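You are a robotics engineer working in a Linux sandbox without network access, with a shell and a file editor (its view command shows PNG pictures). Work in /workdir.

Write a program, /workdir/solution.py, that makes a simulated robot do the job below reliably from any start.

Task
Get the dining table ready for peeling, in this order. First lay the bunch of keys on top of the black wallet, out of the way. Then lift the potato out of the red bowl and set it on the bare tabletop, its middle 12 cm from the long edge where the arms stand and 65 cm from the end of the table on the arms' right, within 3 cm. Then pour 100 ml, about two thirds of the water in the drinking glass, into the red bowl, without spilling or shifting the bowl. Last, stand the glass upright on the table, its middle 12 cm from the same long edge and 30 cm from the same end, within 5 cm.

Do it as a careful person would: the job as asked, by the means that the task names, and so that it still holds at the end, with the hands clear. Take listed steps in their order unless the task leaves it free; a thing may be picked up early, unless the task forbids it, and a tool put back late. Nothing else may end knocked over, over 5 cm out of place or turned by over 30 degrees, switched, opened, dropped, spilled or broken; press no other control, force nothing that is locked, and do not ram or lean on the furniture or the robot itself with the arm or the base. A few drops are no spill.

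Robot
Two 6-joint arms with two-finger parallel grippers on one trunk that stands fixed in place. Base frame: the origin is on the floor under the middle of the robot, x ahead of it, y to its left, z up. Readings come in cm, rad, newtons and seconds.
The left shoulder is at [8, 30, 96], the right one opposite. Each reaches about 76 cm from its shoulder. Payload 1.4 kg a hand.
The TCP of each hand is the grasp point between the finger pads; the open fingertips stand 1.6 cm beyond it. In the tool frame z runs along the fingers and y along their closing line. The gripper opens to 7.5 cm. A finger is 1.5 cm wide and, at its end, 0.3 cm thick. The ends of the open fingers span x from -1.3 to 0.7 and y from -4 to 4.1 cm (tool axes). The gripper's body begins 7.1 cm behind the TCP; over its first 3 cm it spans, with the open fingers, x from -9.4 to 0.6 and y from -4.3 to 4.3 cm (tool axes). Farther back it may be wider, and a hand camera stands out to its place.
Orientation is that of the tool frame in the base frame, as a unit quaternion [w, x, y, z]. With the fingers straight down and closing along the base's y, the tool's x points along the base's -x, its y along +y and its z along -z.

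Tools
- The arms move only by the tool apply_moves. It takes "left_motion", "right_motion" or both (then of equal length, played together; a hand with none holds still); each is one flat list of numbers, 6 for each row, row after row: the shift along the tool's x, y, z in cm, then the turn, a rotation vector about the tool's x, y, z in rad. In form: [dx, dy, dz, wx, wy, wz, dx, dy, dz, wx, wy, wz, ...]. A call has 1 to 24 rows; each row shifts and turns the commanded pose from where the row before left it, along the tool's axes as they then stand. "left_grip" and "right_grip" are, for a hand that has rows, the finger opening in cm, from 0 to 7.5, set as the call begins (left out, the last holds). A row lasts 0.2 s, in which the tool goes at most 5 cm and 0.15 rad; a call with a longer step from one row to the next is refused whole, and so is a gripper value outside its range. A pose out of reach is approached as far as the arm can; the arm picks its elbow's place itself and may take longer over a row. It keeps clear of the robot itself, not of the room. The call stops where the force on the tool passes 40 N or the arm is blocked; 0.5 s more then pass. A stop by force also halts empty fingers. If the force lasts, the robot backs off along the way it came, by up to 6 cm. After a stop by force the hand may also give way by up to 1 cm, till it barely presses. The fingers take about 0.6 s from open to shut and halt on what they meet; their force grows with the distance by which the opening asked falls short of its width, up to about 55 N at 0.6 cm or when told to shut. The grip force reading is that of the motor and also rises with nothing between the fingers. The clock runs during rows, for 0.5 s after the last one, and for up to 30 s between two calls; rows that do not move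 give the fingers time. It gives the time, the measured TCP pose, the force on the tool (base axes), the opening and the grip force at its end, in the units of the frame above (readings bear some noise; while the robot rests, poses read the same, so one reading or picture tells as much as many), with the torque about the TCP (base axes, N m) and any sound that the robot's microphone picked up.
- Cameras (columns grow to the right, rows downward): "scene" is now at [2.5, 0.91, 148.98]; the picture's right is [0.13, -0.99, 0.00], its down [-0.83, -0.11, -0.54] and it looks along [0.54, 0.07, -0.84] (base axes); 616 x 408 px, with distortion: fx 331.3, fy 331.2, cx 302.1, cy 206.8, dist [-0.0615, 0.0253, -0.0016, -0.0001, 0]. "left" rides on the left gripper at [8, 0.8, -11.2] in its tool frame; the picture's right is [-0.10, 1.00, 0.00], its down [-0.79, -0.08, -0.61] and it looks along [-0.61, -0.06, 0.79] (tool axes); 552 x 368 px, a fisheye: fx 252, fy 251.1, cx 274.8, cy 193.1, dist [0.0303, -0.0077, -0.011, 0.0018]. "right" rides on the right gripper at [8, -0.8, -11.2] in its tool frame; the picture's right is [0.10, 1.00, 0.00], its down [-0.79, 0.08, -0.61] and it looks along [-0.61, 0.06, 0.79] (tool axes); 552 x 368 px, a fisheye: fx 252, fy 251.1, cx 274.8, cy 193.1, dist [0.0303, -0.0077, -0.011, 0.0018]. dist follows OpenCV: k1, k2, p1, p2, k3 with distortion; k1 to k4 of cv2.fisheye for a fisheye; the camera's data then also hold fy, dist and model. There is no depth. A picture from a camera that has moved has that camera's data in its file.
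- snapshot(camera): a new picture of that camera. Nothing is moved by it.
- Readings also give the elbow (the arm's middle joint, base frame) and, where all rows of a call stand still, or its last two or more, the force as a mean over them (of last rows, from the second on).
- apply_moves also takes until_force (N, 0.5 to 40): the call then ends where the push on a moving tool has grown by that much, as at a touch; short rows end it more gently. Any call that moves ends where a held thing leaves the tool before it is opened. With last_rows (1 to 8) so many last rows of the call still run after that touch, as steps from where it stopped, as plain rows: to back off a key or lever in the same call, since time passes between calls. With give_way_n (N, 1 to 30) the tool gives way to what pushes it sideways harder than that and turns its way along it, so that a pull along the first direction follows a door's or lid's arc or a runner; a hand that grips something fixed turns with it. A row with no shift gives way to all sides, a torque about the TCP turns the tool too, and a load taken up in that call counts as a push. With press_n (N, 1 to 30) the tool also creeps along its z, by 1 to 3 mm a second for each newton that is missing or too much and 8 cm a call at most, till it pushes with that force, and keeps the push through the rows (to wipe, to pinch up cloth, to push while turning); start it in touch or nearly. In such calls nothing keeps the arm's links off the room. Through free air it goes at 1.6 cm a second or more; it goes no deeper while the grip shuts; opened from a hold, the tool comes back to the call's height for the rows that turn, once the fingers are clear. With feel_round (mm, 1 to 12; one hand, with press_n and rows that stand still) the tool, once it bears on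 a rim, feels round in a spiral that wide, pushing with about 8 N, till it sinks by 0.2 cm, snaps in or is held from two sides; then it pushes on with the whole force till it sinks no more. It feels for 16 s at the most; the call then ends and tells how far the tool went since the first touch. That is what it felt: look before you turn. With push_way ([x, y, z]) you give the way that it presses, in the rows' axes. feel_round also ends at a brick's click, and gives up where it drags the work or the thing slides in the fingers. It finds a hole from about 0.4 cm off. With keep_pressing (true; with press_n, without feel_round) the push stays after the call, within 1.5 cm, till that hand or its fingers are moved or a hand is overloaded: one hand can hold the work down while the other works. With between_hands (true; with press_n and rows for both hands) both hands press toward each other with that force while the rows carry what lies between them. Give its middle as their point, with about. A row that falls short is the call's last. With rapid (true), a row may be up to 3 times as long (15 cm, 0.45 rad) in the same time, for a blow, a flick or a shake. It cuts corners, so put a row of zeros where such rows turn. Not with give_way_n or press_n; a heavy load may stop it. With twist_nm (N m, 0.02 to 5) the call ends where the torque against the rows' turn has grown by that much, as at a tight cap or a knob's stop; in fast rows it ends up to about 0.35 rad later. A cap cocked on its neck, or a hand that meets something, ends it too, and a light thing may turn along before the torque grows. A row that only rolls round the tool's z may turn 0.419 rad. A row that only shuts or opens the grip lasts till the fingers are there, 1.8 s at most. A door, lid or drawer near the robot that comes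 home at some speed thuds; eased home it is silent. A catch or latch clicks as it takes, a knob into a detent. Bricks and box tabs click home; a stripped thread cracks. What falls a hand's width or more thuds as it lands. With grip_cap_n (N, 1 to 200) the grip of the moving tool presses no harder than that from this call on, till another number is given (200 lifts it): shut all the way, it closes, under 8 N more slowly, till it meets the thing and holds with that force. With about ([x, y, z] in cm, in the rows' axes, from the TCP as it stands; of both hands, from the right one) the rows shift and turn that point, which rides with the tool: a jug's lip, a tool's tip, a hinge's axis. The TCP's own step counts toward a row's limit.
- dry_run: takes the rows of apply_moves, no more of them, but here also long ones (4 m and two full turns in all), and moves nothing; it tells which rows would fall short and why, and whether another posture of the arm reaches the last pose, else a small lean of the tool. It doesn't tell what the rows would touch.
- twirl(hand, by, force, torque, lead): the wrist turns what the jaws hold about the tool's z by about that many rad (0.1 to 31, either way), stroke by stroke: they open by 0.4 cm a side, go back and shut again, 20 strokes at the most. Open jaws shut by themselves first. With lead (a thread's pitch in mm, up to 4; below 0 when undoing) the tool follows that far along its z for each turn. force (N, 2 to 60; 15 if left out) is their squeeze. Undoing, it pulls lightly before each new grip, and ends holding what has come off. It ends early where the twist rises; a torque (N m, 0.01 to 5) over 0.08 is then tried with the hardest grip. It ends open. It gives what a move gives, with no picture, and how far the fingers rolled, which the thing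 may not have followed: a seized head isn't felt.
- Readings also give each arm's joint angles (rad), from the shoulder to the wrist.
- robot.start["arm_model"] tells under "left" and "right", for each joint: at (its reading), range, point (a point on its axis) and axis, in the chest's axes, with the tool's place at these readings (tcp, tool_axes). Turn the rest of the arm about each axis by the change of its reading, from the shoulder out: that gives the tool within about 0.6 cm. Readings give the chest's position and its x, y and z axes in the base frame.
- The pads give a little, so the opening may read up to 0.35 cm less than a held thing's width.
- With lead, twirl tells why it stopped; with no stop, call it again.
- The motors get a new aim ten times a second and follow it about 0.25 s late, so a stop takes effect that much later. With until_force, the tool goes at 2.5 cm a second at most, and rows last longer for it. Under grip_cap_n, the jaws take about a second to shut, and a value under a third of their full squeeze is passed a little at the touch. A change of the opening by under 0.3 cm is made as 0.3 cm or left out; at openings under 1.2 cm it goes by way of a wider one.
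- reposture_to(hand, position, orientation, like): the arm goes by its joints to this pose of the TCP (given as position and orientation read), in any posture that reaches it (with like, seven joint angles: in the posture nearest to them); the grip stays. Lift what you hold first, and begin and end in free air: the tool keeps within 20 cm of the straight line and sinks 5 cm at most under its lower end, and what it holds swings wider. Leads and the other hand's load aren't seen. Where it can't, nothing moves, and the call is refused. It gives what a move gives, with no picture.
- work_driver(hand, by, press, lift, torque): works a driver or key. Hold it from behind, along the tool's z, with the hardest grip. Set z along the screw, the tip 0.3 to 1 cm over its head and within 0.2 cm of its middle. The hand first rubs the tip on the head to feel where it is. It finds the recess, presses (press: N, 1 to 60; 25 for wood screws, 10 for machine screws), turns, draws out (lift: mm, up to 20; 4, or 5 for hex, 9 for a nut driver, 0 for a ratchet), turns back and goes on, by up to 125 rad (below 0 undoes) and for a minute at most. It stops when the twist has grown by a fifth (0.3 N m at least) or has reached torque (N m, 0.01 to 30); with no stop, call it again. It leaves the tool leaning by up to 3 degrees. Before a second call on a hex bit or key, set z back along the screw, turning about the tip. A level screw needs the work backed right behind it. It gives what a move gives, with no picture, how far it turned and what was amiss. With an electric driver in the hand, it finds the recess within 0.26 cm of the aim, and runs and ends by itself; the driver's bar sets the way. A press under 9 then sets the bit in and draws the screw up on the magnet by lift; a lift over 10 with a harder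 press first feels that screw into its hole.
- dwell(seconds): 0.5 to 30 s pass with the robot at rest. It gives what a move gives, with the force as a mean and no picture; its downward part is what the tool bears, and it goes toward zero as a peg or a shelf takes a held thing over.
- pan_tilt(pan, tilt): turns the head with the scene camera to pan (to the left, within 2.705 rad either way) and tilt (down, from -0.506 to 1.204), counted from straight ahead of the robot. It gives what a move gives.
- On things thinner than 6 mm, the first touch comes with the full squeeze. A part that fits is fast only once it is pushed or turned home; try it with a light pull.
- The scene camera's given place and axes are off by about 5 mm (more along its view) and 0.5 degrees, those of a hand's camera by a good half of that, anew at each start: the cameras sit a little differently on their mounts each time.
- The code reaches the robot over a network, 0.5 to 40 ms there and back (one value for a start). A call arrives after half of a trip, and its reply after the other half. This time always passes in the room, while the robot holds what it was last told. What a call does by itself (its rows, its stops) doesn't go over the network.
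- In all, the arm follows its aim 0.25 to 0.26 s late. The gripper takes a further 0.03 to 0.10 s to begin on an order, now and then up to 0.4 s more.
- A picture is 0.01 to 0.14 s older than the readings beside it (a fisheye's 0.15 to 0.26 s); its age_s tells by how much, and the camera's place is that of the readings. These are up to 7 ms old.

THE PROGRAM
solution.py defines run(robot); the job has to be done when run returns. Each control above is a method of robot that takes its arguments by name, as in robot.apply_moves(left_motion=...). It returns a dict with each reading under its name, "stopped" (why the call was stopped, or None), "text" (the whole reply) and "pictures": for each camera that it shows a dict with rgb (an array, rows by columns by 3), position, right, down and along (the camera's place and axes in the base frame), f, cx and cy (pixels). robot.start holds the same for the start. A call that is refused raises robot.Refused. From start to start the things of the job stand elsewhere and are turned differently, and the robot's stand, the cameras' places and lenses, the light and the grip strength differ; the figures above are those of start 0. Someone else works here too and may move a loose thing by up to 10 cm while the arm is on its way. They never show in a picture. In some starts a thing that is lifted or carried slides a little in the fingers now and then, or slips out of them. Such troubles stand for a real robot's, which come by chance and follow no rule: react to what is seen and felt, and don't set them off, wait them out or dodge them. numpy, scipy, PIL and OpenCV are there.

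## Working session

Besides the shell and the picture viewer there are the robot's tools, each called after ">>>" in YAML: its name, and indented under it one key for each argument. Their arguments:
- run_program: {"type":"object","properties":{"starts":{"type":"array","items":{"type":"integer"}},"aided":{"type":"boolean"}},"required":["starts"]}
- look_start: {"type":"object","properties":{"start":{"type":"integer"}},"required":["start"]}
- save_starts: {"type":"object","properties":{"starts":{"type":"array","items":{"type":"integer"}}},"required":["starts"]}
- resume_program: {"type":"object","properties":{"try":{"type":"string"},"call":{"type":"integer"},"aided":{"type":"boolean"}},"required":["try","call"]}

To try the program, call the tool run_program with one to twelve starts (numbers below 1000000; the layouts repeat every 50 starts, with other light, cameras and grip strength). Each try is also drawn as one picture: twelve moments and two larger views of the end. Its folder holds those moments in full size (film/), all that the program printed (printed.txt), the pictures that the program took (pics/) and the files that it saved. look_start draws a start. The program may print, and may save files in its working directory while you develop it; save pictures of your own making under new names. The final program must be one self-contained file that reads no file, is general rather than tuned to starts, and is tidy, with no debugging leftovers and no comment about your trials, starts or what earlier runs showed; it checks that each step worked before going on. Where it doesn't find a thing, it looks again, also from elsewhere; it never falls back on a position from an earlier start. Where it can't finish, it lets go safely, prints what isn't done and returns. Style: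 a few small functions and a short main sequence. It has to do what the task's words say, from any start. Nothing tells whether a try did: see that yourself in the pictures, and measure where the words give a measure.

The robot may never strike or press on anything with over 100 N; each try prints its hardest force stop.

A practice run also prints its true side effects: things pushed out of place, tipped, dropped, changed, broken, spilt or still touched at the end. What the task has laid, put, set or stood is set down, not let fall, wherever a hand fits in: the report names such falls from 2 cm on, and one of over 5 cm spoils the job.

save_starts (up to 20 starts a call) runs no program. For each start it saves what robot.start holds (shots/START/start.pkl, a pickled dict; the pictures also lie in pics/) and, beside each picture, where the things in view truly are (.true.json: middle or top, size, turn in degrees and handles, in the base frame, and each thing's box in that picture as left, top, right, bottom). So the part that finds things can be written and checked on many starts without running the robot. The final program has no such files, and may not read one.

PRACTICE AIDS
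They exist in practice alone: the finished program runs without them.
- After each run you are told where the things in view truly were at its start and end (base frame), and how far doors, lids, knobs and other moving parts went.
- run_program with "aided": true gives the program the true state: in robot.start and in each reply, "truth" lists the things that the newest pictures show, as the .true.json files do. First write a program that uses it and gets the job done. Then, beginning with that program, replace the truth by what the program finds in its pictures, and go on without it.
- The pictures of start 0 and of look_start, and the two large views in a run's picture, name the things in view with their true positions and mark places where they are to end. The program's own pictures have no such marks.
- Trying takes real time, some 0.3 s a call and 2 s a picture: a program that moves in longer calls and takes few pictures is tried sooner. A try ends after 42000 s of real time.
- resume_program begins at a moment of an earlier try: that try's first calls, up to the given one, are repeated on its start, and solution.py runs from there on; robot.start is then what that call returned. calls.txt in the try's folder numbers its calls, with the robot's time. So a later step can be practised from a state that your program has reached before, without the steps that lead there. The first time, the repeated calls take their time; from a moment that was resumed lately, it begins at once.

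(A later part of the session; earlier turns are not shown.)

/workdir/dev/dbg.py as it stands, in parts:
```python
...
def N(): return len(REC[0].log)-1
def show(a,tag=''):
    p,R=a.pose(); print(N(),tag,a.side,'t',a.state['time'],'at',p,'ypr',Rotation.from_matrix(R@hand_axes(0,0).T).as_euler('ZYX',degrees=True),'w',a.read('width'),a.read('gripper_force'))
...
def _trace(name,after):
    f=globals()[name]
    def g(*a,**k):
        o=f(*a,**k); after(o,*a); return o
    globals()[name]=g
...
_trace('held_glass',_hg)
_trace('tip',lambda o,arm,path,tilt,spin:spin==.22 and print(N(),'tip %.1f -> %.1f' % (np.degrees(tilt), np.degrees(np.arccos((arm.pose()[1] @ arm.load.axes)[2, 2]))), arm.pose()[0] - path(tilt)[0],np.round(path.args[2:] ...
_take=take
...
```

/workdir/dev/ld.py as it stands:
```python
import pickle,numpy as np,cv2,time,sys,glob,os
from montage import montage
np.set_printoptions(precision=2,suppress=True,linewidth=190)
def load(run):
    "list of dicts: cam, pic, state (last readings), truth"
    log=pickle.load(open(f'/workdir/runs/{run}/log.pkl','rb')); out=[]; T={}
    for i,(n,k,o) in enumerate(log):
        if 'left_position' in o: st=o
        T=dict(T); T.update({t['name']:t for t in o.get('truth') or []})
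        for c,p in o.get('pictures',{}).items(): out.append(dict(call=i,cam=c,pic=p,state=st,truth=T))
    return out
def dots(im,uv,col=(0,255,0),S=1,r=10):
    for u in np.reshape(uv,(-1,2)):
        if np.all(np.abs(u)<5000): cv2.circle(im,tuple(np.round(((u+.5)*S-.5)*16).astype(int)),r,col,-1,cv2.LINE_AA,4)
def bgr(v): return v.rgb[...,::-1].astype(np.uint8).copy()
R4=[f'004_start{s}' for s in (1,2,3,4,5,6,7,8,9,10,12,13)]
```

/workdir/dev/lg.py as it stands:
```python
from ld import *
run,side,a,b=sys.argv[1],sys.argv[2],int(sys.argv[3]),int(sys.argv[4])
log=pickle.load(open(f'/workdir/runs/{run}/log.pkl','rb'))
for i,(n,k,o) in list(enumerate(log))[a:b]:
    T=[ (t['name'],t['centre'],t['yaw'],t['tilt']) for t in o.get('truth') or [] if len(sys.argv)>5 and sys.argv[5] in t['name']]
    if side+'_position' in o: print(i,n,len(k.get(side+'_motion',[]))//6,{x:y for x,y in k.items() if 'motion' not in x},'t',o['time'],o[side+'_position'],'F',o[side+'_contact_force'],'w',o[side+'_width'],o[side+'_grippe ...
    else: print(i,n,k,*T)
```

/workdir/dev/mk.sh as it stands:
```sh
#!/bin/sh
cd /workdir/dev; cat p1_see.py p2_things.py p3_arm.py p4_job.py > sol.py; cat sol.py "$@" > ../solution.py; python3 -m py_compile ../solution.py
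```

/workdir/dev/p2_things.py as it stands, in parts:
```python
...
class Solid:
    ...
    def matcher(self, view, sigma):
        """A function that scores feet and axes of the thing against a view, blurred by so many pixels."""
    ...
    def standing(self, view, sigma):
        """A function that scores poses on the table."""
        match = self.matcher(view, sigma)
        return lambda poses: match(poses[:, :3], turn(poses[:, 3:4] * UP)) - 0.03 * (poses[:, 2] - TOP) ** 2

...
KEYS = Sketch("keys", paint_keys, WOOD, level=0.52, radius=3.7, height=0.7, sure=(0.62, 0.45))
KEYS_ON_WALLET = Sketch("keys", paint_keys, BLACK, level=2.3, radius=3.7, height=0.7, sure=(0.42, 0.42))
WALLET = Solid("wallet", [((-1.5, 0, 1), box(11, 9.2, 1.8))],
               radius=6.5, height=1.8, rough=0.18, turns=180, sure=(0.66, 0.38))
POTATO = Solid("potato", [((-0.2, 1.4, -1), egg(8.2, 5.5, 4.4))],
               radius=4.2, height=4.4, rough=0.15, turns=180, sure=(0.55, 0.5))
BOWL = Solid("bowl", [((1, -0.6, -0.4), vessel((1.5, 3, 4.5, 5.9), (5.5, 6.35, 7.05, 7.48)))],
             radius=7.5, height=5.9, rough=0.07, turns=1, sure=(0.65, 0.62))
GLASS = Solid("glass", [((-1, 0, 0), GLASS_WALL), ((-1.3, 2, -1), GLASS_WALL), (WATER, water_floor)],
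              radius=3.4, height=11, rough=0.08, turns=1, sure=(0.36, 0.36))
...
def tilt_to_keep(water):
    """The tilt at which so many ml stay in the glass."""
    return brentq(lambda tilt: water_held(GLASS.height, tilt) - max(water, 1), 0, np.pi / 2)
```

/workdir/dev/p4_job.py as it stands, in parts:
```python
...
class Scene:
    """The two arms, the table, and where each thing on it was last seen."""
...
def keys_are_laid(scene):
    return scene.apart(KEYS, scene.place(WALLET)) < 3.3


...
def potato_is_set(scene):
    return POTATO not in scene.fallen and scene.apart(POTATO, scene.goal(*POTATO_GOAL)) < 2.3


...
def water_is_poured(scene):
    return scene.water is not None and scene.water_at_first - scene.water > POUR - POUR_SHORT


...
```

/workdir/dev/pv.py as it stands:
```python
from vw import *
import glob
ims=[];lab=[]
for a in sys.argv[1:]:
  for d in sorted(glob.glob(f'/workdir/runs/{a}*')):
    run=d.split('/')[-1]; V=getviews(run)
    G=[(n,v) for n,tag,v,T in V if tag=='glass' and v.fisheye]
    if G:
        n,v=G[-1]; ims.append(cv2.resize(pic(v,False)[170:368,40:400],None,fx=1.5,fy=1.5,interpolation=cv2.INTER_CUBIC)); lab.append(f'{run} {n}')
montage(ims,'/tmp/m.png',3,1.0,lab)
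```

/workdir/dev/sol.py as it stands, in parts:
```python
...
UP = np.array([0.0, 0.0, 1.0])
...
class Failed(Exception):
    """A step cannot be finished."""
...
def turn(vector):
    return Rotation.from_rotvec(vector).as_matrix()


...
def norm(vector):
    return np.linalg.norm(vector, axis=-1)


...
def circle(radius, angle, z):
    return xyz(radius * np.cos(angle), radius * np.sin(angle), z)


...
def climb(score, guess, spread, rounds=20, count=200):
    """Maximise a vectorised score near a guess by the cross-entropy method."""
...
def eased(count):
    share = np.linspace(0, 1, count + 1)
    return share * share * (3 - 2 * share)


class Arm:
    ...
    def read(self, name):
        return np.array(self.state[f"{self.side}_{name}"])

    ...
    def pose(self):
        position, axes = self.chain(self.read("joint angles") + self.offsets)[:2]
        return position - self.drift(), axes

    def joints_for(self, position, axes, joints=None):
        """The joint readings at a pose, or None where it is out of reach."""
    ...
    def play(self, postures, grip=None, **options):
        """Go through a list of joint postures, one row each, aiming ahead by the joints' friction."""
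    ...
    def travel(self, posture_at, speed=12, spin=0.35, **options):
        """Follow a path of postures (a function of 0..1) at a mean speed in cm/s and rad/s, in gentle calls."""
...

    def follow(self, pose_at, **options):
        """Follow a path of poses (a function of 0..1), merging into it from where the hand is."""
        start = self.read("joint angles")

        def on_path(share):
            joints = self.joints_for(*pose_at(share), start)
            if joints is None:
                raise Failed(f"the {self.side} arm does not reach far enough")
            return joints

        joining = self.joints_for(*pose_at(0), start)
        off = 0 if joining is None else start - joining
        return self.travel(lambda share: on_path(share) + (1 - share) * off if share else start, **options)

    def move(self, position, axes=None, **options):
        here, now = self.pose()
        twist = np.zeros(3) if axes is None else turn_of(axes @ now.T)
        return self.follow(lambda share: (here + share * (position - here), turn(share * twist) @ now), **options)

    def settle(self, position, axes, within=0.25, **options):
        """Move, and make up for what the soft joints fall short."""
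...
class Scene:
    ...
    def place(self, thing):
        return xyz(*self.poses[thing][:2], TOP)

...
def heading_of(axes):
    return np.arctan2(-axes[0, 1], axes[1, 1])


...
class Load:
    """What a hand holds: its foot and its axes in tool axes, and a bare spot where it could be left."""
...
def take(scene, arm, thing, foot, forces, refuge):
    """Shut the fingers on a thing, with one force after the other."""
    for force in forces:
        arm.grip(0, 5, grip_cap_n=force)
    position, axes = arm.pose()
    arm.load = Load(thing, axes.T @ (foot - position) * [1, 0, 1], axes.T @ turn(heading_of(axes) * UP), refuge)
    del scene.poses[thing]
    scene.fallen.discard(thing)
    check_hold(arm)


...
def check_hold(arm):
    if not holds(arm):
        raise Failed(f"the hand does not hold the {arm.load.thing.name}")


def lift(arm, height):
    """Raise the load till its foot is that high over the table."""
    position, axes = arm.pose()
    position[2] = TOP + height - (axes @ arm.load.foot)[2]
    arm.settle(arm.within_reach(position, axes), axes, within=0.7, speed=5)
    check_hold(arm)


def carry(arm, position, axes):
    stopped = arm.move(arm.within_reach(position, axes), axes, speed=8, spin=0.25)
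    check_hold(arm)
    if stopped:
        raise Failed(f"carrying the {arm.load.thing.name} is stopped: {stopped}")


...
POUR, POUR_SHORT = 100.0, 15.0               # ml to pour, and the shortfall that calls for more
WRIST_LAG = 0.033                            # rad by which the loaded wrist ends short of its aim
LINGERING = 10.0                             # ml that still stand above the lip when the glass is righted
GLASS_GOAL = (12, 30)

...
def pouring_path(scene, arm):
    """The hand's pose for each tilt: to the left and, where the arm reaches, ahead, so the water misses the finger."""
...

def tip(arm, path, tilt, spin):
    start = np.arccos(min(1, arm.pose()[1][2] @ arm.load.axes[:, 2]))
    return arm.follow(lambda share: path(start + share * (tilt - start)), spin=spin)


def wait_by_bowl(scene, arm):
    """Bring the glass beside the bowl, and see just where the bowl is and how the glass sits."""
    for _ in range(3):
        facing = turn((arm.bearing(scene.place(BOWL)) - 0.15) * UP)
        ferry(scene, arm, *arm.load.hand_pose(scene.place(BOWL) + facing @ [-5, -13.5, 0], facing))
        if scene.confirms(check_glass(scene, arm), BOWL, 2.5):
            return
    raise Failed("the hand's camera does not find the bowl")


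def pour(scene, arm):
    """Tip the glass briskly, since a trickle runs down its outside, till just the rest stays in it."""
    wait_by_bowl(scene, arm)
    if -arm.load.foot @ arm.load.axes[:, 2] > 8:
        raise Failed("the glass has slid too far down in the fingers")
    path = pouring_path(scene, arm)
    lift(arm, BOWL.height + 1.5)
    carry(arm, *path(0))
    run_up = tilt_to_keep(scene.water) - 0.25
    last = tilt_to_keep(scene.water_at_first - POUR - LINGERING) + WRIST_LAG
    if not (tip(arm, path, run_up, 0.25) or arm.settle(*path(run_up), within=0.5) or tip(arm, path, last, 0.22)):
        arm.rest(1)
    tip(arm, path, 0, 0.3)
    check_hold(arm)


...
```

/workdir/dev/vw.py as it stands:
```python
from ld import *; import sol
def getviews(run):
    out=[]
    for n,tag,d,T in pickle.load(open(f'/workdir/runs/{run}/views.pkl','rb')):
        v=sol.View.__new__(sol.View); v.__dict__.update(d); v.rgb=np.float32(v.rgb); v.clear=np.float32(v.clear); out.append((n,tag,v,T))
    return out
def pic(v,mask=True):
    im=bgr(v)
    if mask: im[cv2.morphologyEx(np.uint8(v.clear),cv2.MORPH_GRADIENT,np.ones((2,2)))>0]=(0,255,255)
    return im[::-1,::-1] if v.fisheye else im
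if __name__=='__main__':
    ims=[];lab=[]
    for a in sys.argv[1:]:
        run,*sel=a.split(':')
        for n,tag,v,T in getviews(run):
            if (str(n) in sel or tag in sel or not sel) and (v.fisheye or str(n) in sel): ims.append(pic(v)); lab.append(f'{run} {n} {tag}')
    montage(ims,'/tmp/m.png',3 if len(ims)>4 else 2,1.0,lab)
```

View /tmp/m.png

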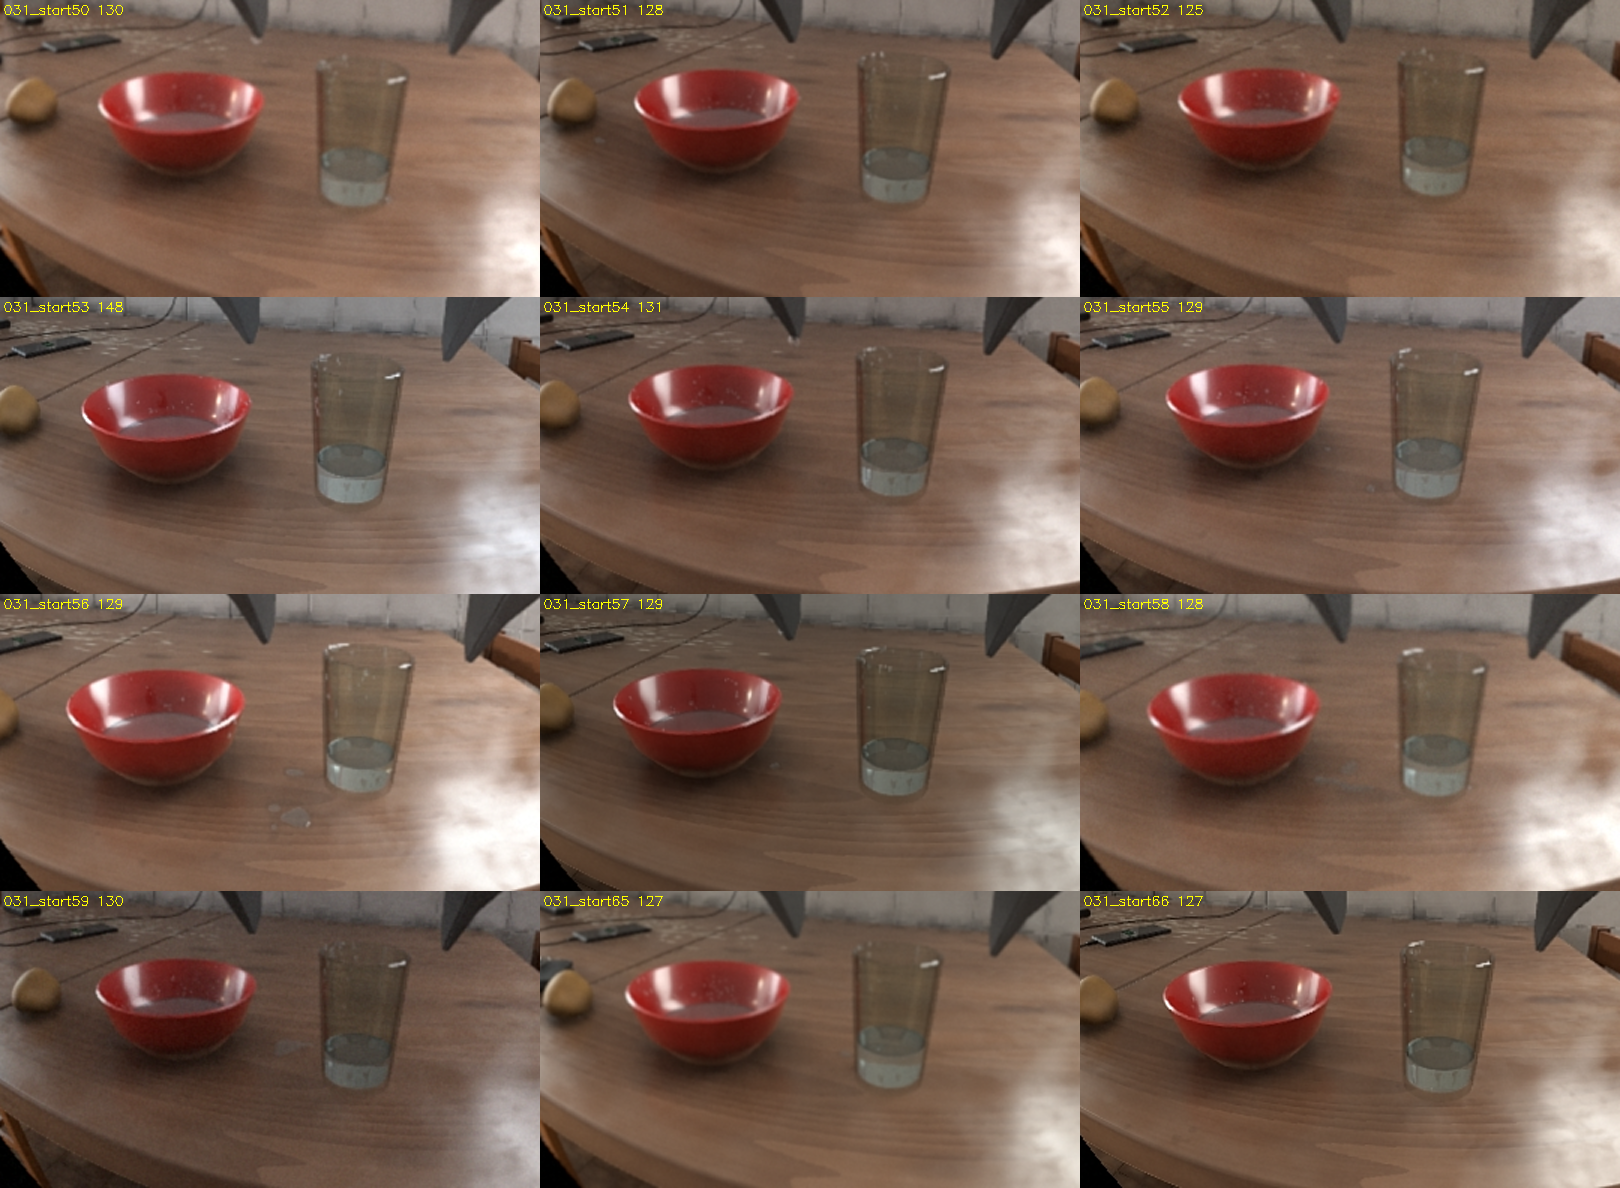

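```bash
cd /workdir/dev; cat x1.py; cat t7.py; python3 lg.py 031_start56 right 104 120 glass | cut -c1-220; cat ../runs/031_start56/calls.txt | sed -n 104,116p | cut -c1-150
```

```text
def run(robot):
    np.set_printoptions(precision=2,suppress=True,linewidth=170)
    a=Arm(robot,'right'); a.offsets[4]=np.radians(-4.4); a.offsets[6]=np.radians(3.3)
    def sh(tag):
        o=a.state; t=[(t['centre'],t['tilt']) for t in o.get('truth') or [] if t['name']=='glass']
        p,A=a.pose()
        print(tag,o['time'],o['right_joint angles'][1:5],p,'%.1f'%np.degrees(-np.arcsin(A[2,2])),'dz %.1f'%(t[0][0][2]-p[2]),o['stopped'])
    def dw():
        a.state=robot.dwell(seconds=.62); sh('   dwell')
    dw()
    p,A=np.array([62,-38,90.]),hand_axes(-0.1,0.46)
    a.move(a.pose()[0]+[0,0,6],speed=5); sh('lift'); dw()
    a.move(p,A,speed=8)
    for x in (64,67,69,71,72,73,74):
        p[0]=x
        a.move(p,A,speed=2); sh('out'); dw()
        a.move(p+[0,0,3],A,speed=5); sh('up'); dw()
        a.move(p,A,speed=5); sh('down'); dw()
from vw import *; from sol import *
import glob
ims=[];lab=[]
for d in sorted(glob.glob('/workdir/runs/01[5678]*')):
    run=d.split('/')[-1]; V=getviews(run); H=[(n,v,T) for n,tag,v,T in V if tag=='held' and (v.hand[1]@v.load[1])[2,2]>.99]
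    G=[(n,v,T) for n,tag,v,T in V if tag=='glass' and v.fisheye]
    out=[]
    for n,v,T in (H[0],H[-1]):
        v.unmask(); p,A=v.hand; foot,axes=p+A@v.load[0],A@v.load[1]
        s,q=held_glass(v,foot,axes); foot=foot+axes@s
        sl=v.slopes(WATER,1.0); eye=axes.T@(v.place-foot); b=np.arctan2(eye[1],eye[0])
        hs=np.arange(0,10,.02); near=v.edge(sl,foot+circle(bore(hs[:,None]),b+np.linspace(-1,1,16),hs[:,None])@axes.T)[0].mean(1)
        far=v.edge(sl,foot+circle(bore(hs[:,None]),b+np.pi+np.linspace(-1,1,16),hs[:,None])@axes.T)[0].mean(1)
        fl=hs[hs<1.6][near[hs<1.6].argmax()]; k=hs>2; a=hs[k][near[k].argmin()]; c=hs[k][far[k].argmax()]
        out.append('eye %.1f floor %.2f near %.2f (%.2f) far %.2f (%.2f) ml %.1f'%(eye[2],fl,a,near[k].min(),c,far[k].max(),water_held(a-fl+.85)))
        if n==H[-1][0] and run[:3]=='018' and len(ims)<8:
            im=cv2.resize(bgr(v),None,fx=3,fy=3,interpolation=cv2.INTER_CUBIC)
            for h,col in((fl,(0,0,255)),(a,(0,255,0))):
                for x,y in v.project(foot+circle(bore(h),np.linspace(0,6.3,14),h)@axes.T): cv2.circle(im,(int(3*x+1),int(3*y+1)),1,col,-1)
            ims.append(im[120:520,620:1020][::-1,::-1]); lab.append(run)
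            n,v,T=G[-1]; pose,_=GLASS.find(v,np.array(T['glass']['centre'][:2])-2,np.array(T['glass']['centre'][:2])+2); h,_=water_level(v,pose)
            im=cv2.resize(bgr(v),None,fx=6,fy=6,interpolation=cv2.INTER_CUBIC); c=v.project(pose[:3]+3*UP)*6
            for h,col in((.85,(0,0,255)),(h,(0,255,0))):
                for x,y in v.project(pose[:3]+circle(bore(h),np.linspace(0,6.3,14),h)): cv2.circle(im,(int(6*x+2.5),int(6*y+2.5)),1,col,-1)
            ims.append(im[int(c[1])-200:int(c[1])+200,int(c[0])-200:int(c[0])+200][::-1,::-1]); lab.append('')
    print(run,*out,sep=' | ')
montage(ims,'/tmp/m.png',4,1.0,lab)
print([round(water_held(11,np.radians(t)),1) for t in range(68,80)])
104 apply_moves 11 {} t 168.5 [55.74, -36.91, 87.08] F [2.7, -0.4, -5.2] w 5.76 33.3  ('glass', [55.8, -36.8, 86.8], -114.0, 2)
105 dwell 0 {'seconds': 0.5} t 169.5 [55.74, -36.91, 87.09] F [3.6, -1.4, -5.2] w 5.76 33.6  ('glass', [55.8, -36.8, 86.8], -114.0, 2)
106 snapshot {'camera': 'right'} ('glass', [55.8, -36.8, 86.8], -114.0, 2)
107 apply_moves 6 {} t 171.5 [55.17, -36.7, 92.06] F [-0.1, -0.4, -6.8] w 5.76 33.5  ('glass', [55.2, -36.6, 91.7], -114.0, 2)
108 apply_moves 4 {} t 172.9 [57.65, -32.79, 92.02] F [-9.0, 0.6, -3.3] w 5.76 33.4  ('glass', [57.7, -32.6, 91.8], -106.0, 1)
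109 apply_moves 13 {} t 176.1 [57.71, -32.17, 93.46] F [-3.5, -2.0, -2.8] w 5.76 33.0  ('glass', [57.7, -31.8, 93.0], -103.0, 37)
110 apply_moves 2 {} t 177.0 [57.81, -32.48, 93.07] F [-5.7, -1.6, -2.8] w 5.76 33.1  ('glass', [57.8, -32.0, 92.6], -104.0, 37)
111 apply_moves 16 {} t 180.8 [59.56, -30.57, 92.9] F [-7.2, -2.6, -2.1] w 5.76 32.7  ('glass', [59.8, -30.3, 92.2], -98.0, 75)
112 dwell 0 {'seconds': 1} t 182.3 [59.56, -30.57, 92.92] F [-5.1, -3.0, -1.8] w 5.72 33.2  ('glass', [59.8, -30.3, 92.2], -98.0, 75)
113 apply_moves 23 {} t 187.6 [56.82, -32.79, 91.3] F [0.9, 0.0, -0.3] w 5.69 35.0  ('glass', [57.2, -32.4, 91.6], -106.0, 3)
114 apply_moves 2 {} t 188.5 [56.57, -32.77, 92.45] F [-0.8, 0.4, -6.5] w 5.69 35.3  ('glass', [57.0, -32.4, 92.6], -106.0, 2)
115 apply_moves 6 {} t 190.2 [57.88, -39.87, 93.14] F [-4.5, 2.0, -2.3] w 5.69 35.0  ('glass', [58.3, -39.5, 93.4], -123.0, 5)
116 dwell 0 {'seconds': 0.5} t 191.3 [57.89, -39.87, 93.15] F [-4.6, 1.8, -1.2] w 5.69 35.5  ('glass', [58.3, -39.5, 93.4], -123.0, 5)
117 snapshot {'camera': 'right'} ('glass', [58.3, -39.5, 93.4], -123.0, 5)
118 apply_moves 7 {} t 193.4 [58.22, -40.12, 86.89] F [0.9, 0.6, 0.6] w 5.69 34.8  ('glass', [58.7, -39.7, 87.2], -123.0, 4)
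119 apply_moves 2 {} t 194.3 [57.69, -40.06, 86.38] F [2.5, -0.5, -1.9] w 5.69 35.0  ('glass', [58.1, -39.7, 86.6], -123.0, 4)
104 168.5 s apply_moves
105 169.5 s dwell
106 169.5 s snapshot
107 171.5 s apply_moves
108 172.9 s apply_moves
109 176.1 s apply_moves
110 177.0 s apply_moves
111 180.8 s apply_moves
112 182.3 s dwell
113 187.6 s apply_moves
114 188.5 s apply_moves
115 190.2 s apply_moves
116 191.3 s dwell
```

```bash
cd /workdir/dev; cat > replay.py <<'EOF'

# dev only: after resume_program, replay the logged replies up to the resumed call so the program has its full state
import glob as _g
def _attach(real):
    st=real.start
    for run in RESUMED:
        log=pickle.load(open(f'/workdir/runs/{run}/log.pkl','rb'))
        for i,(n,k,o) in enumerate(log):
            if i and o.get('time')==st.get('time') and o.get('right_joint angles')==st.get('right_joint angles') and o.get('left_joint angles')==st.get('left_joint angles') and 'right_joint angles' in o:
                return log[:i+1]
    raise SystemExit('no log matches')
class Replay:
    def __init__(s,real):
        s.real=real; s.log=_attach(real); s.start=s.log[0][2]; s.Refused=real.Refused; s.i=1
    def __getattr__(s,n):
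        def f(**k):
            if s.i<len(s.log):
                m,_,o=s.log[s.i]; s.i+=1
                assert m==n,(s.i,m,n)
                if s.i==len(s.log): sys.stdout=sys.__out
                return o
            return getattr(s.real,n)(**k)
        return f
import sys,io
_run2=run
def run(robot):
    r=Replay(robot); sys.__out=sys.stdout; sys.stdout=io.StringIO()
    try: _run2(r)
    finally: sys.stdout=sys.__out
EOF
cat > x2.py <<'EOF'

RESUMED=['031_start56','031_start58','031_start59','031_start55','031_start52','031_start65']
EXTRA,UPROWS,HOLD,DOWNROWS,BACK=0.06,14,2,8,0.45
def pour(scene, arm):
    wait_by_bowl(scene, arm)
    path = pouring_path(scene, arm)
    lift(arm, BOWL.height + 1.5)
    carry(arm, *path(0))
    run_up = tilt_to_keep(scene.water) - 0.25
    last = tilt_to_keep(scene.water_at_first - POUR - LINGERING) + WRIST_LAG + EXTRA
    tip(arm, path, run_up, 0.25); arm.settle(*path(run_up), within=0.5)
    start = np.arccos(min(1, arm.pose()[1][2] @ arm.load.axes[:, 2])); q=arm.read('joint angles')
    tilts=np.r_[start+(last-start)*eased(UPROWS),[last]*HOLD,last-BACK*np.sin(np.linspace(0,np.pi/2,DOWNROWS+1))[1:]]
    Q=np.array([arm.joints_for(*path(t),q) for t in tilts]); Q+=(q-Q[0])*np.clip(1-np.arange(len(Q))/UPROWS,0,1)[:,None]
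    print('tilts',np.degrees(tilts)); arm.play(Q); show(arm)
    tip(arm, path, 0, 0.3)
    check_hold(arm)
_ps=pour_and_stand
def pour_and_stand(scene):
    _ps(scene); raise Done()
class Done(Exception): pass
STEPS=STEPS[:2]+tuple(s._replace(do=pour_and_stand) for s in STEPS[2:])
_run3=run
def run(robot):
    try: _run3(robot)
    except Done: pass
EOF
./mk.sh dbg.py replay.py x2.py; grep -H " tip " ../runs/031_start5[25689]/printed.txt ../runs/031_start65/printed.txt
```

```text
../runs/031_start52/printed.txt:107 tip 75.9 -> 75.3 [0.65 0.12 0.6 ] [0.31 1.1 ]
../runs/031_start55/printed.txt:109 tip 76.0 -> 75.5 [0.93 0.01 0.73] [0.22 1.1 ]
../runs/031_start56/printed.txt:111 tip 76.8 -> 75.9 [1.27 0.02 1.1 ] [0.13 1.1 ]
../runs/031_start58/printed.txt:110 tip 76.0 -> 74.6 [0.92 0.01 0.73] [0.12 1.1 ]
../runs/031_start59/printed.txt:109 tip 75.9 -> 75.2 [1.03 0.16 0.8 ] [0.31 1.1 ]
../runs/031_start65/printed.txt:109 tip 76.1 -> 75.1 [1.04 0.21 0.87] [0.31 1.1 ]
```

>>> resume_program:
  try: "031_start56"
  call: 110
  aided: true

```text
start 56: the program crashed; ended at 177 s after 0 calls; force stops 0; side effects: glass tipped; glass is still touched; picture: runs/032_start56/film.png
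truly, at the start (base frame, cm): bunch of keys middle [66.3, 0.8, 79.3], turned 48.0 degrees; wallet middle [55.9, 29.2, 79.9], turned -180.0 degrees; potato middle [61.0, -23.0, 81.7], turned 180.0 degrees; dining table top [87.0, 0.0, 79.0], turned -180.0 degrees; glass middle [55.9, -53.3, 84.5], turned -144.0 degrees; bowl middle [61.0, -23.0, 82.0], turned -180.0 degrees; charging plug middle [79.8, 20.4, 79.4], turned -108.0 degrees
truly, at the end (base frame, cm): bunch of keys middle [56.9, 30.8, 81.1], turned 60.0 degrees; wallet middle [55.9, 29.2, 79.9], turned -180.0 degrees; potato middle [58.5, -4.5, 81.2], turned -155.0 degrees; dining table top [87.0, 0.0, 79.0], turned -180.0 degrees; glass middle [57.8, -32.0, 92.6], turned -104.0 degrees; bowl middle [61.0, -23.0, 82.0], turned 180.0 degrees
Traceback (most recent call last):
  File "solution.py", line 1282, in run
    try: _run3(robot)
         ~~~~~^^^^^^^
  File "solution.py", line 1256, in run
    try: _run2(r)
         ~~~~~^^^
  File "solution.py", line 1227, in run
    try: _run(robot)
         ~~~~^^^^^^^
  File "solution.py", line 1162, in run
    to_do[0].do(scene)
    ~~~~~~~~~~~^^^^^^^
  File "solution.py", line 1277, in pour_and_stand
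    _ps(scene); raise Done()
    ~~~^^^^^^^
  File "solution.py", line 1129, in pour_and_stand
    pour(scene, arm)
    ~~~~^^^^^^^^^^^^
  File "solution.py", line 1268, in pour
    tip(arm, path, run_up, 0.25); arm.settle(*path(run_up), within=0.5)
                                  ~~~~~~~~~~^^^^^^^^^^^^^^^^^^^^^^^^^^^
  File "solution.py", line 541, in settle
    stopped = self.move(position, axes, **options)
  File "solution.py", line 536, in move
    return self.follow(lambda share: (here + share * (position - here), turn(share * twist) @ now), **options)
           ~~~~~~~~~~~^^^^^^^^^^^^^^^^^^^^^^^^^^^^^^^^^^^^^^^^^^^^^^^^^^^^^^^^^^^^^^^^^^^^^^^^^^^^^^^^^^^^^^^^
  File "solution.py", line 531, in follow
    return self.travel(lambda share: on_path(share) + (1 - share) * off if share else start, **options)
           ~~~~~~~~~~~^^^^^^^^^^^^^^^^^^^^^^^^^^^^^^^^^^^^^^^^^^^^^^^^^^^^^^^^^^^^^^^^^^^^^^^^^^^^^^^^^
  File "solution.py", line 510, in travel
    stopped = self.play([posture_at(share) for share in shares], **options)
  File "solution.py", line 495, in play
    self.state = self.robot.apply_moves(**{f"{self.side}_motion": np.ravel(rows).tolist()}, **options)
                 ~~~~~~~~~~~~~~~~~~~~~~^^^^^^^^^^^^^^^^^^^^^^^^^^^^^^^^^^^^^^^^^^^^^^^^^^^^^^^^^^^^^^^
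  File "solution.py", line 1179, in f
    o=getattr(s.r,n)(**k); s.log.append((n,k,o)); s.note(o)
  File "solution.py", line 1248, in f
    if s.i==len(s.log): sys.stdout=sys.__out
                                   ^^^^^^^^^
AttributeError: module 'sys' has no attribute '_Replay__out'
```

```bash
cd /workdir/dev; sed -i 's/sys\.__out/sys.kept_out/g' replay.py; ./mk.sh dbg.py replay.py x2.py
```

```text
(no output)
```

>>> resume_program:
  try: "031_start56"
  call: 110
  aided: true

```text
start 56: the program ran to its end; ended at 226 s after 20 calls; force stops 0; side effects: none; picture: runs/033_start56/film.png
truly, at the start (base frame, cm): bunch of keys middle [66.3, 0.8, 79.3], turned 48.0 degrees; wallet middle [55.9, 29.2, 79.9], turned -180.0 degrees; potato middle [61.0, -23.0, 81.7], turned 180.0 degrees; dining table top [87.0, 0.0, 79.0], turned -180.0 degrees; glass middle [55.9, -53.3, 84.5], turned -144.0 degrees; bowl middle [61.0, -23.0, 82.0], turned -180.0 degrees; charging plug middle [79.8, 20.4, 79.4], turned -108.0 degrees
truly, at the end (base frame, cm): bunch of keys middle [56.9, 30.8, 81.1], turned 60.0 degrees; wallet middle [55.9, 29.2, 79.9], turned -180.0 degrees; potato middle [58.5, -4.5, 81.2], turned -155.0 degrees; dining table top [87.0, 0.0, 79.0], turned -180.0 degrees; glass middle [59.1, -40.0, 84.5], turned -123.0 degrees; bowl middle [61.0, -23.0, 82.0], turned 180.0 degrees
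tilts [37.49 38.11 39.86 42.54 45.97 49.96 54.33 58.88 63.44 67.8  71.8  75.23 77.91 79.66 80.28 80.28 80.28 75.25 70.41 65.95 62.05 58.84 56.46 54.99 54.5 ]
111  right t 200.4 at [ 59.01 -31.52  92.83] ypr [-29.05  34.29 -63.98] w 5.72 32.5
116   held slide [-0.11  0.08  0.16] q 0.53 tilt 0.4 1 err [ 0.09 -0.1   0.05]
125 set down at [ 58.37 -39.78  83.96]
130   hand glass q 0.68 [  0.12   0.12  -0.17 -49.54] at [ 59.22 -39.88]
130   level 2.99 q 0.46 ml 45.8
calls 130 cpu 19
```

>>> resume_program:
  try: "031_start58"
  call: 109
  aided: true

```text
start 58: the program ran to its end; ended at 217 s after 18 calls; force stops 0; side effects: none; picture: runs/034_start58/film.png
truly, at the start (base frame, cm): bunch of keys middle [55.9, -3.7, 79.3], turned 180.0 degrees; wallet middle [57.2, 33.2, 79.9], turned 122.0 degrees; potato middle [66.0, -23.0, 81.7], turned 180.0 degrees; dining table top [92.0, 0.0, 79.0], turned -180.0 degrees; bowl middle [66.0, -23.0, 82.0], turned -180.0 degrees
truly, at the end (base frame, cm): bunch of keys middle [58.2, 32.9, 81.1], turned -155.0 degrees; wallet middle [57.2, 33.2, 79.9], turned 122.0 degrees; potato middle [63.9, -5.2, 81.2], turned -158.0 degrees; dining table top [92.0, 0.0, 79.0], turned -180.0 degrees; glass middle [64.0, -40.2, 84.5], turned -180.0 degrees; bowl middle [65.9, -23.1, 82.0], turned 180.0 degrees
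tilts [36.58 37.2  38.95 41.63 45.07 49.06 53.43 57.99 62.54 66.91 70.9  74.34 77.02 78.77 79.39 79.39 79.39 74.36 69.53 65.07 61.16 57.95 55.57 54.1  53.61]
110  right t 194.6 at [ 64.04 -31.43  92.5 ] ypr [-28.99  35.62 -62.59] w 6.17 35.6
116   held slide [ 0.02  0.   -0.3 ] q 0.43 tilt 0.7 2 err [ 0.22  0.08 -0.15]
124 set down at [ 63.28 -39.98  84.05]
127   hand glass q 0.66 [ 0.23  0.01 -0.3   3.05] at [ 64.23 -40.19]
127   level 3.56 q 0.66 ml 58.6
calls 127 cpu 17
```

>>> resume_program:
  try: "031_start59"
  call: 108
  aided: true

```text
start 59: the program ran to its end; ended at 220 s after 19 calls; force stops 0; side effects: none; picture: runs/035_start59/film.png
truly, at the start (base frame, cm): bunch of keys middle [62.6, 18.4, 79.3], turned 169.0 degrees; wallet middle [56.4, 31.8, 79.9], turned 29.0 degrees; potato middle [61.0, -13.0, 81.7], turned 180.0 degrees; dining table top [87.0, 10.0, 79.0], turned -180.0 degrees; glass middle [72.3, -38.8, 84.5], turned -28.0 degrees; bowl middle [61.0, -13.0, 82.0], turned -180.0 degrees; charging plug middle [79.8, 30.4, 79.4], turned -108.0 degrees
truly, at the end (base frame, cm): bunch of keys middle [56.8, 32.8, 81.1], turned 163.0 degrees; wallet middle [56.4, 31.8, 79.9], turned 29.0 degrees; potato middle [58.6, 5.5, 81.2], turned -147.0 degrees; dining table top [87.0, 10.0, 79.0], turned -180.0 degrees; glass middle [59.0, -29.9, 84.5], turned -20.0 degrees; bowl middle [61.0, -13.0, 82.0], turned 180.0 degrees
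tilts [36.56 37.18 38.93 41.61 45.05 49.04 53.41 57.96 62.52 66.89 70.88 74.32 77.   78.75 79.37 79.37 79.37 74.34 69.5  65.05 61.14 57.93 55.55 54.08 53.59]
109  right t 196.6 at [ 60.79 -21.09  92.86] ypr [-17.57  34.99 -62.45] w 5.82 29.9
115   held slide [ 0.47  0.08 -0.12] q 0.45 tilt 0.5 0 err [ 0.42  0.14 -0.29]
124 set down at [ 57.96 -29.64  84.38]
127   hand glass q 0.60 [-0.01  0.08 -0.33 19.99] at [ 58.99 -29.82]
127   level 3.19 q 0.46 ml 50.3
calls 127 cpu 17
```

```bash
cd /workdir/dev; python3 pv.py 033 034 035
```

```text
(no output)
```

View /tmp/m.png

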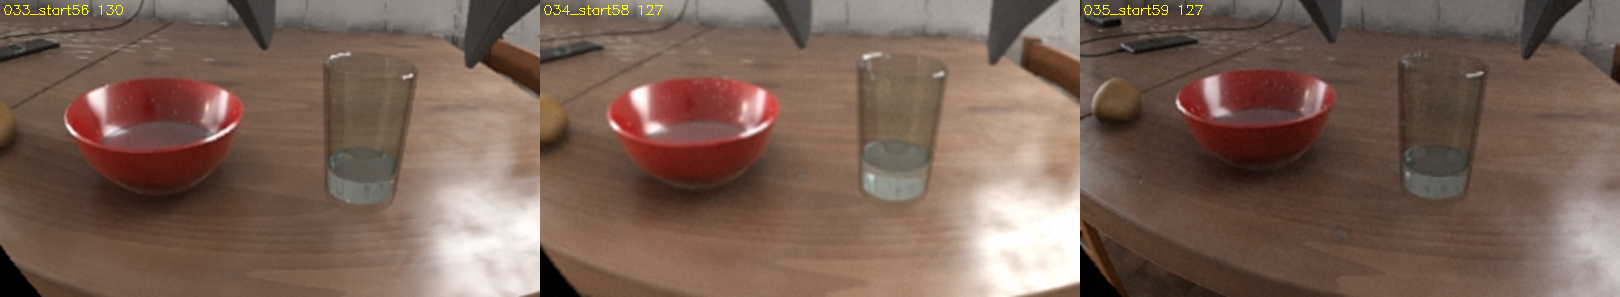

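```bash
cd /workdir/dev; python3 - <<'EOF'
s=open('p3_arm.py').read()
old=s[s.index("    def follow(self, pose_at"):s.index("    def move(self, position")]
new='''    def postures(self, pose_at):
        """The path of postures that merges from where the hand is into a path of poses (both functions of 0..1)."""
        start = self.read("joint angles")

        def on_path(share):
            joints = self.joints_for(*pose_at(share), start)
            if joints is None:
                raise Failed(f"the {self.side} arm does not reach far enough")
            return joints

        joining = self.joints_for(*pose_at(0), start)
        off = 0 if joining is None else start - joining
        return lambda share: on_path(share) + (1 - share) * off if share else start

'''
s=s.replace(old,new)
s=s.replace("return self.follow(lambda share: (here + share * (position - here), turn(share * twist) @ now), **options)",
 "path = self.postures(lambda share: (here + share * (position - here), turn(share * twist) @ now))\n        return self.travel(path, **options)")
open('p3_arm.py','w').write(s)
s=open('p4_job.py').read()
old=s[s.index("def tip(arm, path"):s.index("def wait_by_bowl")]
new='''def tipping(arm, path, tilt):
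    """The postures that take the glass from its present tilt to another."""
    start = np.arccos(min(1, arm.pose()[1][2] @ arm.load.axes[:, 2]))
    return arm.postures(lambda share: path(start + share * (tilt - start)))


'''
s=s.replace(old,new)
s=s.replace('''    """Tip the glass briskly, since a trickle runs down its outside, till just the rest stays in it."""''','''    """Tip the glass and take it back in one brisk stroke, since a trickle would run down its outside."""''')
old=s[s.index("    if not (tip(arm, path, run_up"):s.index("def pour_and_stand")]
new='''    if not (arm.travel(tipping(arm, path, run_up), spin=0.25) or arm.settle(*path(run_up), within=0.5)):
        stroke = tipping(arm, path, last)
        arm.play([stroke(share) for share in POUR_STROKE])
    arm.travel(tipping(arm, path, 0), spin=0.3)
    check_hold(arm)


'''
s=s.replace(old,new)
s=s.replace("LINGERING = 10.0                             # ml that still stand above the lip when the glass is righted\n",
"LINGERING = 22.0                             # ml that still stand above the lip when the glass is taken back\nPOUR_STROKE = np.r_[eased(14), 1, 1, 1 - 0.6 * np.sin(np.linspace(0, np.pi / 2, 9)[1:])]\n")
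s=s.replace('''    arm.load = Load(thing, axes.T @ (foot - position) * [1, 0, 1], axes.T @ turn(heading_of(axes) * UP), refuge)
''','''    centring = 1 if thing is KEYS else [1, 0, 1]
    arm.load = Load(thing, axes.T @ (foot - position) * centring, axes.T @ turn(heading_of(axes) * UP), refuge)
''')
s=s.replace('"""Shut the fingers on a thing, with one force after the other."""','"""Shut the fingers on a thing, with one force after the other. A round thing slides to their middle."""')
open('p4_job.py','w').write(s)
s=open('p2_things.py').read()
s=s.replace("sure=(0.42, 0.42)","sure=(0.38, 0.42)")
open('p2_things.py','w').write(s)
s=open('dbg.py').read()
s='\n'.join(l for l in s.split('\n') if not l.startswith("_trace('tip'"))
open('dbg.py','w').write(s)
EOF
./mk.sh dbg.py; python3 -c "
from sol import *
print(np.degrees([tilt_to_keep(40)+.06,tilt_to_keep(28),tilt_to_keep(29)]))"
cat > k7.py <<'EOF'
from vw import *
from sol import *
import glob
from multiprocessing import Pool
cv2.setNumThreads(1)
np.set_printoptions(precision=2,suppress=True,linewidth=170)
def ev(run):
    out=[]
    for n,tag,v,T in getviews(run):
        if not v.fisheye or tag not in('wallet','bowl','glass'): continue
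        th={'wallet':WALLET,'bowl':BOWL,'glass':GLASS}[tag]; t=T[tag]; c=np.r_[t['centre'][:2],79.]
        per_cm=v.focal[0]/norm(c-v.place); m=th.matcher(v,max(1,th.rough*per_cm)); m0=th.matcher(v,max(1.5,.3*per_cm)); b=np.arctan2(*(c-v.place)[1::-1]); E=[]
        for pr in (.03,.1,.3,2):
            p=np.r_[c,np.radians(t['yaw'])]
            for mm in (m0,m): p,q=climb(lambda P:mm(P[:,:3],turn(P[:,3:4]*UP))-pr*(P[:,2]-79)**2,p,[.25,.25,.2,.05],10,120)
            d=p[:2]-c[:2]; E.append([d@[np.cos(b),np.sin(b)],d@[-np.sin(b),np.cos(b)],p[2]-79,q])
        kind=tag+('_low' if v.place[2]<92 else '')
        out.append((kind,E))
    return out
runs=[d.split('/')[-1] for a in ('030','031') for d in sorted(glob.glob(f'/workdir/runs/{a}*'))]
R=sum(Pool(2).map(ev,runs),[])
for k in sorted({k for k,_ in R}):
    E=np.array([e for kk,e in R if kk==k]); print(k,len(E)); print(np.c_[E.mean(0),E.std(0),E[:,:,3].min(0)])
EOF
OMP_NUM_THREADS=1 timeout 560 python3 k7.py
```

```text
[77.80829764 77.13709242 76.89490253]
bowl 19
[[ 0.05  0.04 -0.01  0.84  0.14  0.13  0.13  0.02  0.79]
 [ 0.05  0.04 -0.02  0.83  0.12  0.13  0.07  0.02  0.78]
 [ 0.04  0.04 -0.01  0.83  0.11  0.13  0.04  0.02  0.78]
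 [ 0.03  0.04 -0.    0.83  0.1   0.12  0.01  0.02  0.78]]
bowl_low 18
[[ 0.77  0.16 -0.08  0.88  0.25  0.1   0.12  0.02  0.84]
 [ 0.75  0.17 -0.07  0.88  0.25  0.11  0.11  0.02  0.84]
 [ 0.74  0.16 -0.06  0.88  0.25  0.11  0.09  0.02  0.84]
 [ 0.7   0.16 -0.03  0.86  0.26  0.11  0.06  0.03  0.78]]
glass 37
[[ 0.12 -0.04 -0.18  0.63  0.3   0.15  0.12  0.07  0.39]
 [ 0.08 -0.04 -0.16  0.63  0.3   0.15  0.1   0.07  0.39]
 [ 0.01 -0.04 -0.12  0.62  0.31  0.15  0.08  0.07  0.39]
 [-0.12 -0.04 -0.03  0.61  0.33  0.15  0.02  0.07  0.39]]
glass_low 18
[[-0.02 -0.08 -0.11  0.65  0.17  0.17  0.13  0.03  0.59]
 [-0.02 -0.08 -0.11  0.65  0.17  0.17  0.12  0.03  0.59]
 [-0.01 -0.08 -0.1   0.64  0.17  0.17  0.11  0.03  0.59]
 [-0.05 -0.08 -0.05  0.62  0.17  0.17  0.06  0.04  0.51]]
wallet_low 18
[[ 0.69  0.05 -0.41  0.57  0.23  0.22  0.15  0.04  0.51]
 [ 0.49  0.05 -0.24  0.56  0.2   0.18  0.11  0.04  0.49]
 [ 0.39  0.07 -0.15  0.55  0.21  0.2   0.07  0.05  0.47]
 [ 0.21  0.08 -0.04  0.54  0.27  0.2   0.02  0.04  0.46]]
```

```bash
cd /workdir/dev; sed -i 's/^LINGERING = 22.0 /LINGERING = 24.0 /' p4_job.py; sed -i 's/- 0.03 \* (poses\[:, 2\] - TOP) \*\* 2/- 0.1 * (poses[:, 2] - TOP) ** 2/' p2_things.py; cat > x3.py <<'EOF'

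# dev only: shift the believed place of each thing once, as if it had been moved after the head's look
_survey=Scene.survey; SHIFTED=set()
def survey(s,needed):
    lost=_survey(s,needed); rng=np.random.default_rng(int(1000*abs(s.poses[KEYS][0]))%9973)
    def shift(*things):
        if things[0] in SHIFTED: return
        SHIFTED.add(things[0])
        for _ in range(200):
            d=circle(rng.uniform(7,10),rng.uniform(0,6.3),0)[:2]; p=s.poses[things[0]][:2]+d
            if s.corner[0]+4<p[0]<72 and all(norm(p-q[:2])>t.radius+things[0].radius+1 for t,q in s.poses.items() if t not in things): break
        for t in things: s.poses[t]=s.poses[t]+np.r_[d,0,0]
        print(N(),'SHIFT',things[0].name,d)
    if not keys_are_laid(s): shift(KEYS); shift(WALLET)
    elif not potato_is_set(s): shift(BOWL,POTATO)
    elif not water_is_poured(s): shift(GLASS); SHIFTED.discard(BOWL) if 'b2' not in SHIFTED else 0; SHIFTED.add('b2'); shift(BOWL)
    return lost
Scene.survey=survey
EOF
./mk.sh dbg.py x3.py
```

```text
(no output)
```

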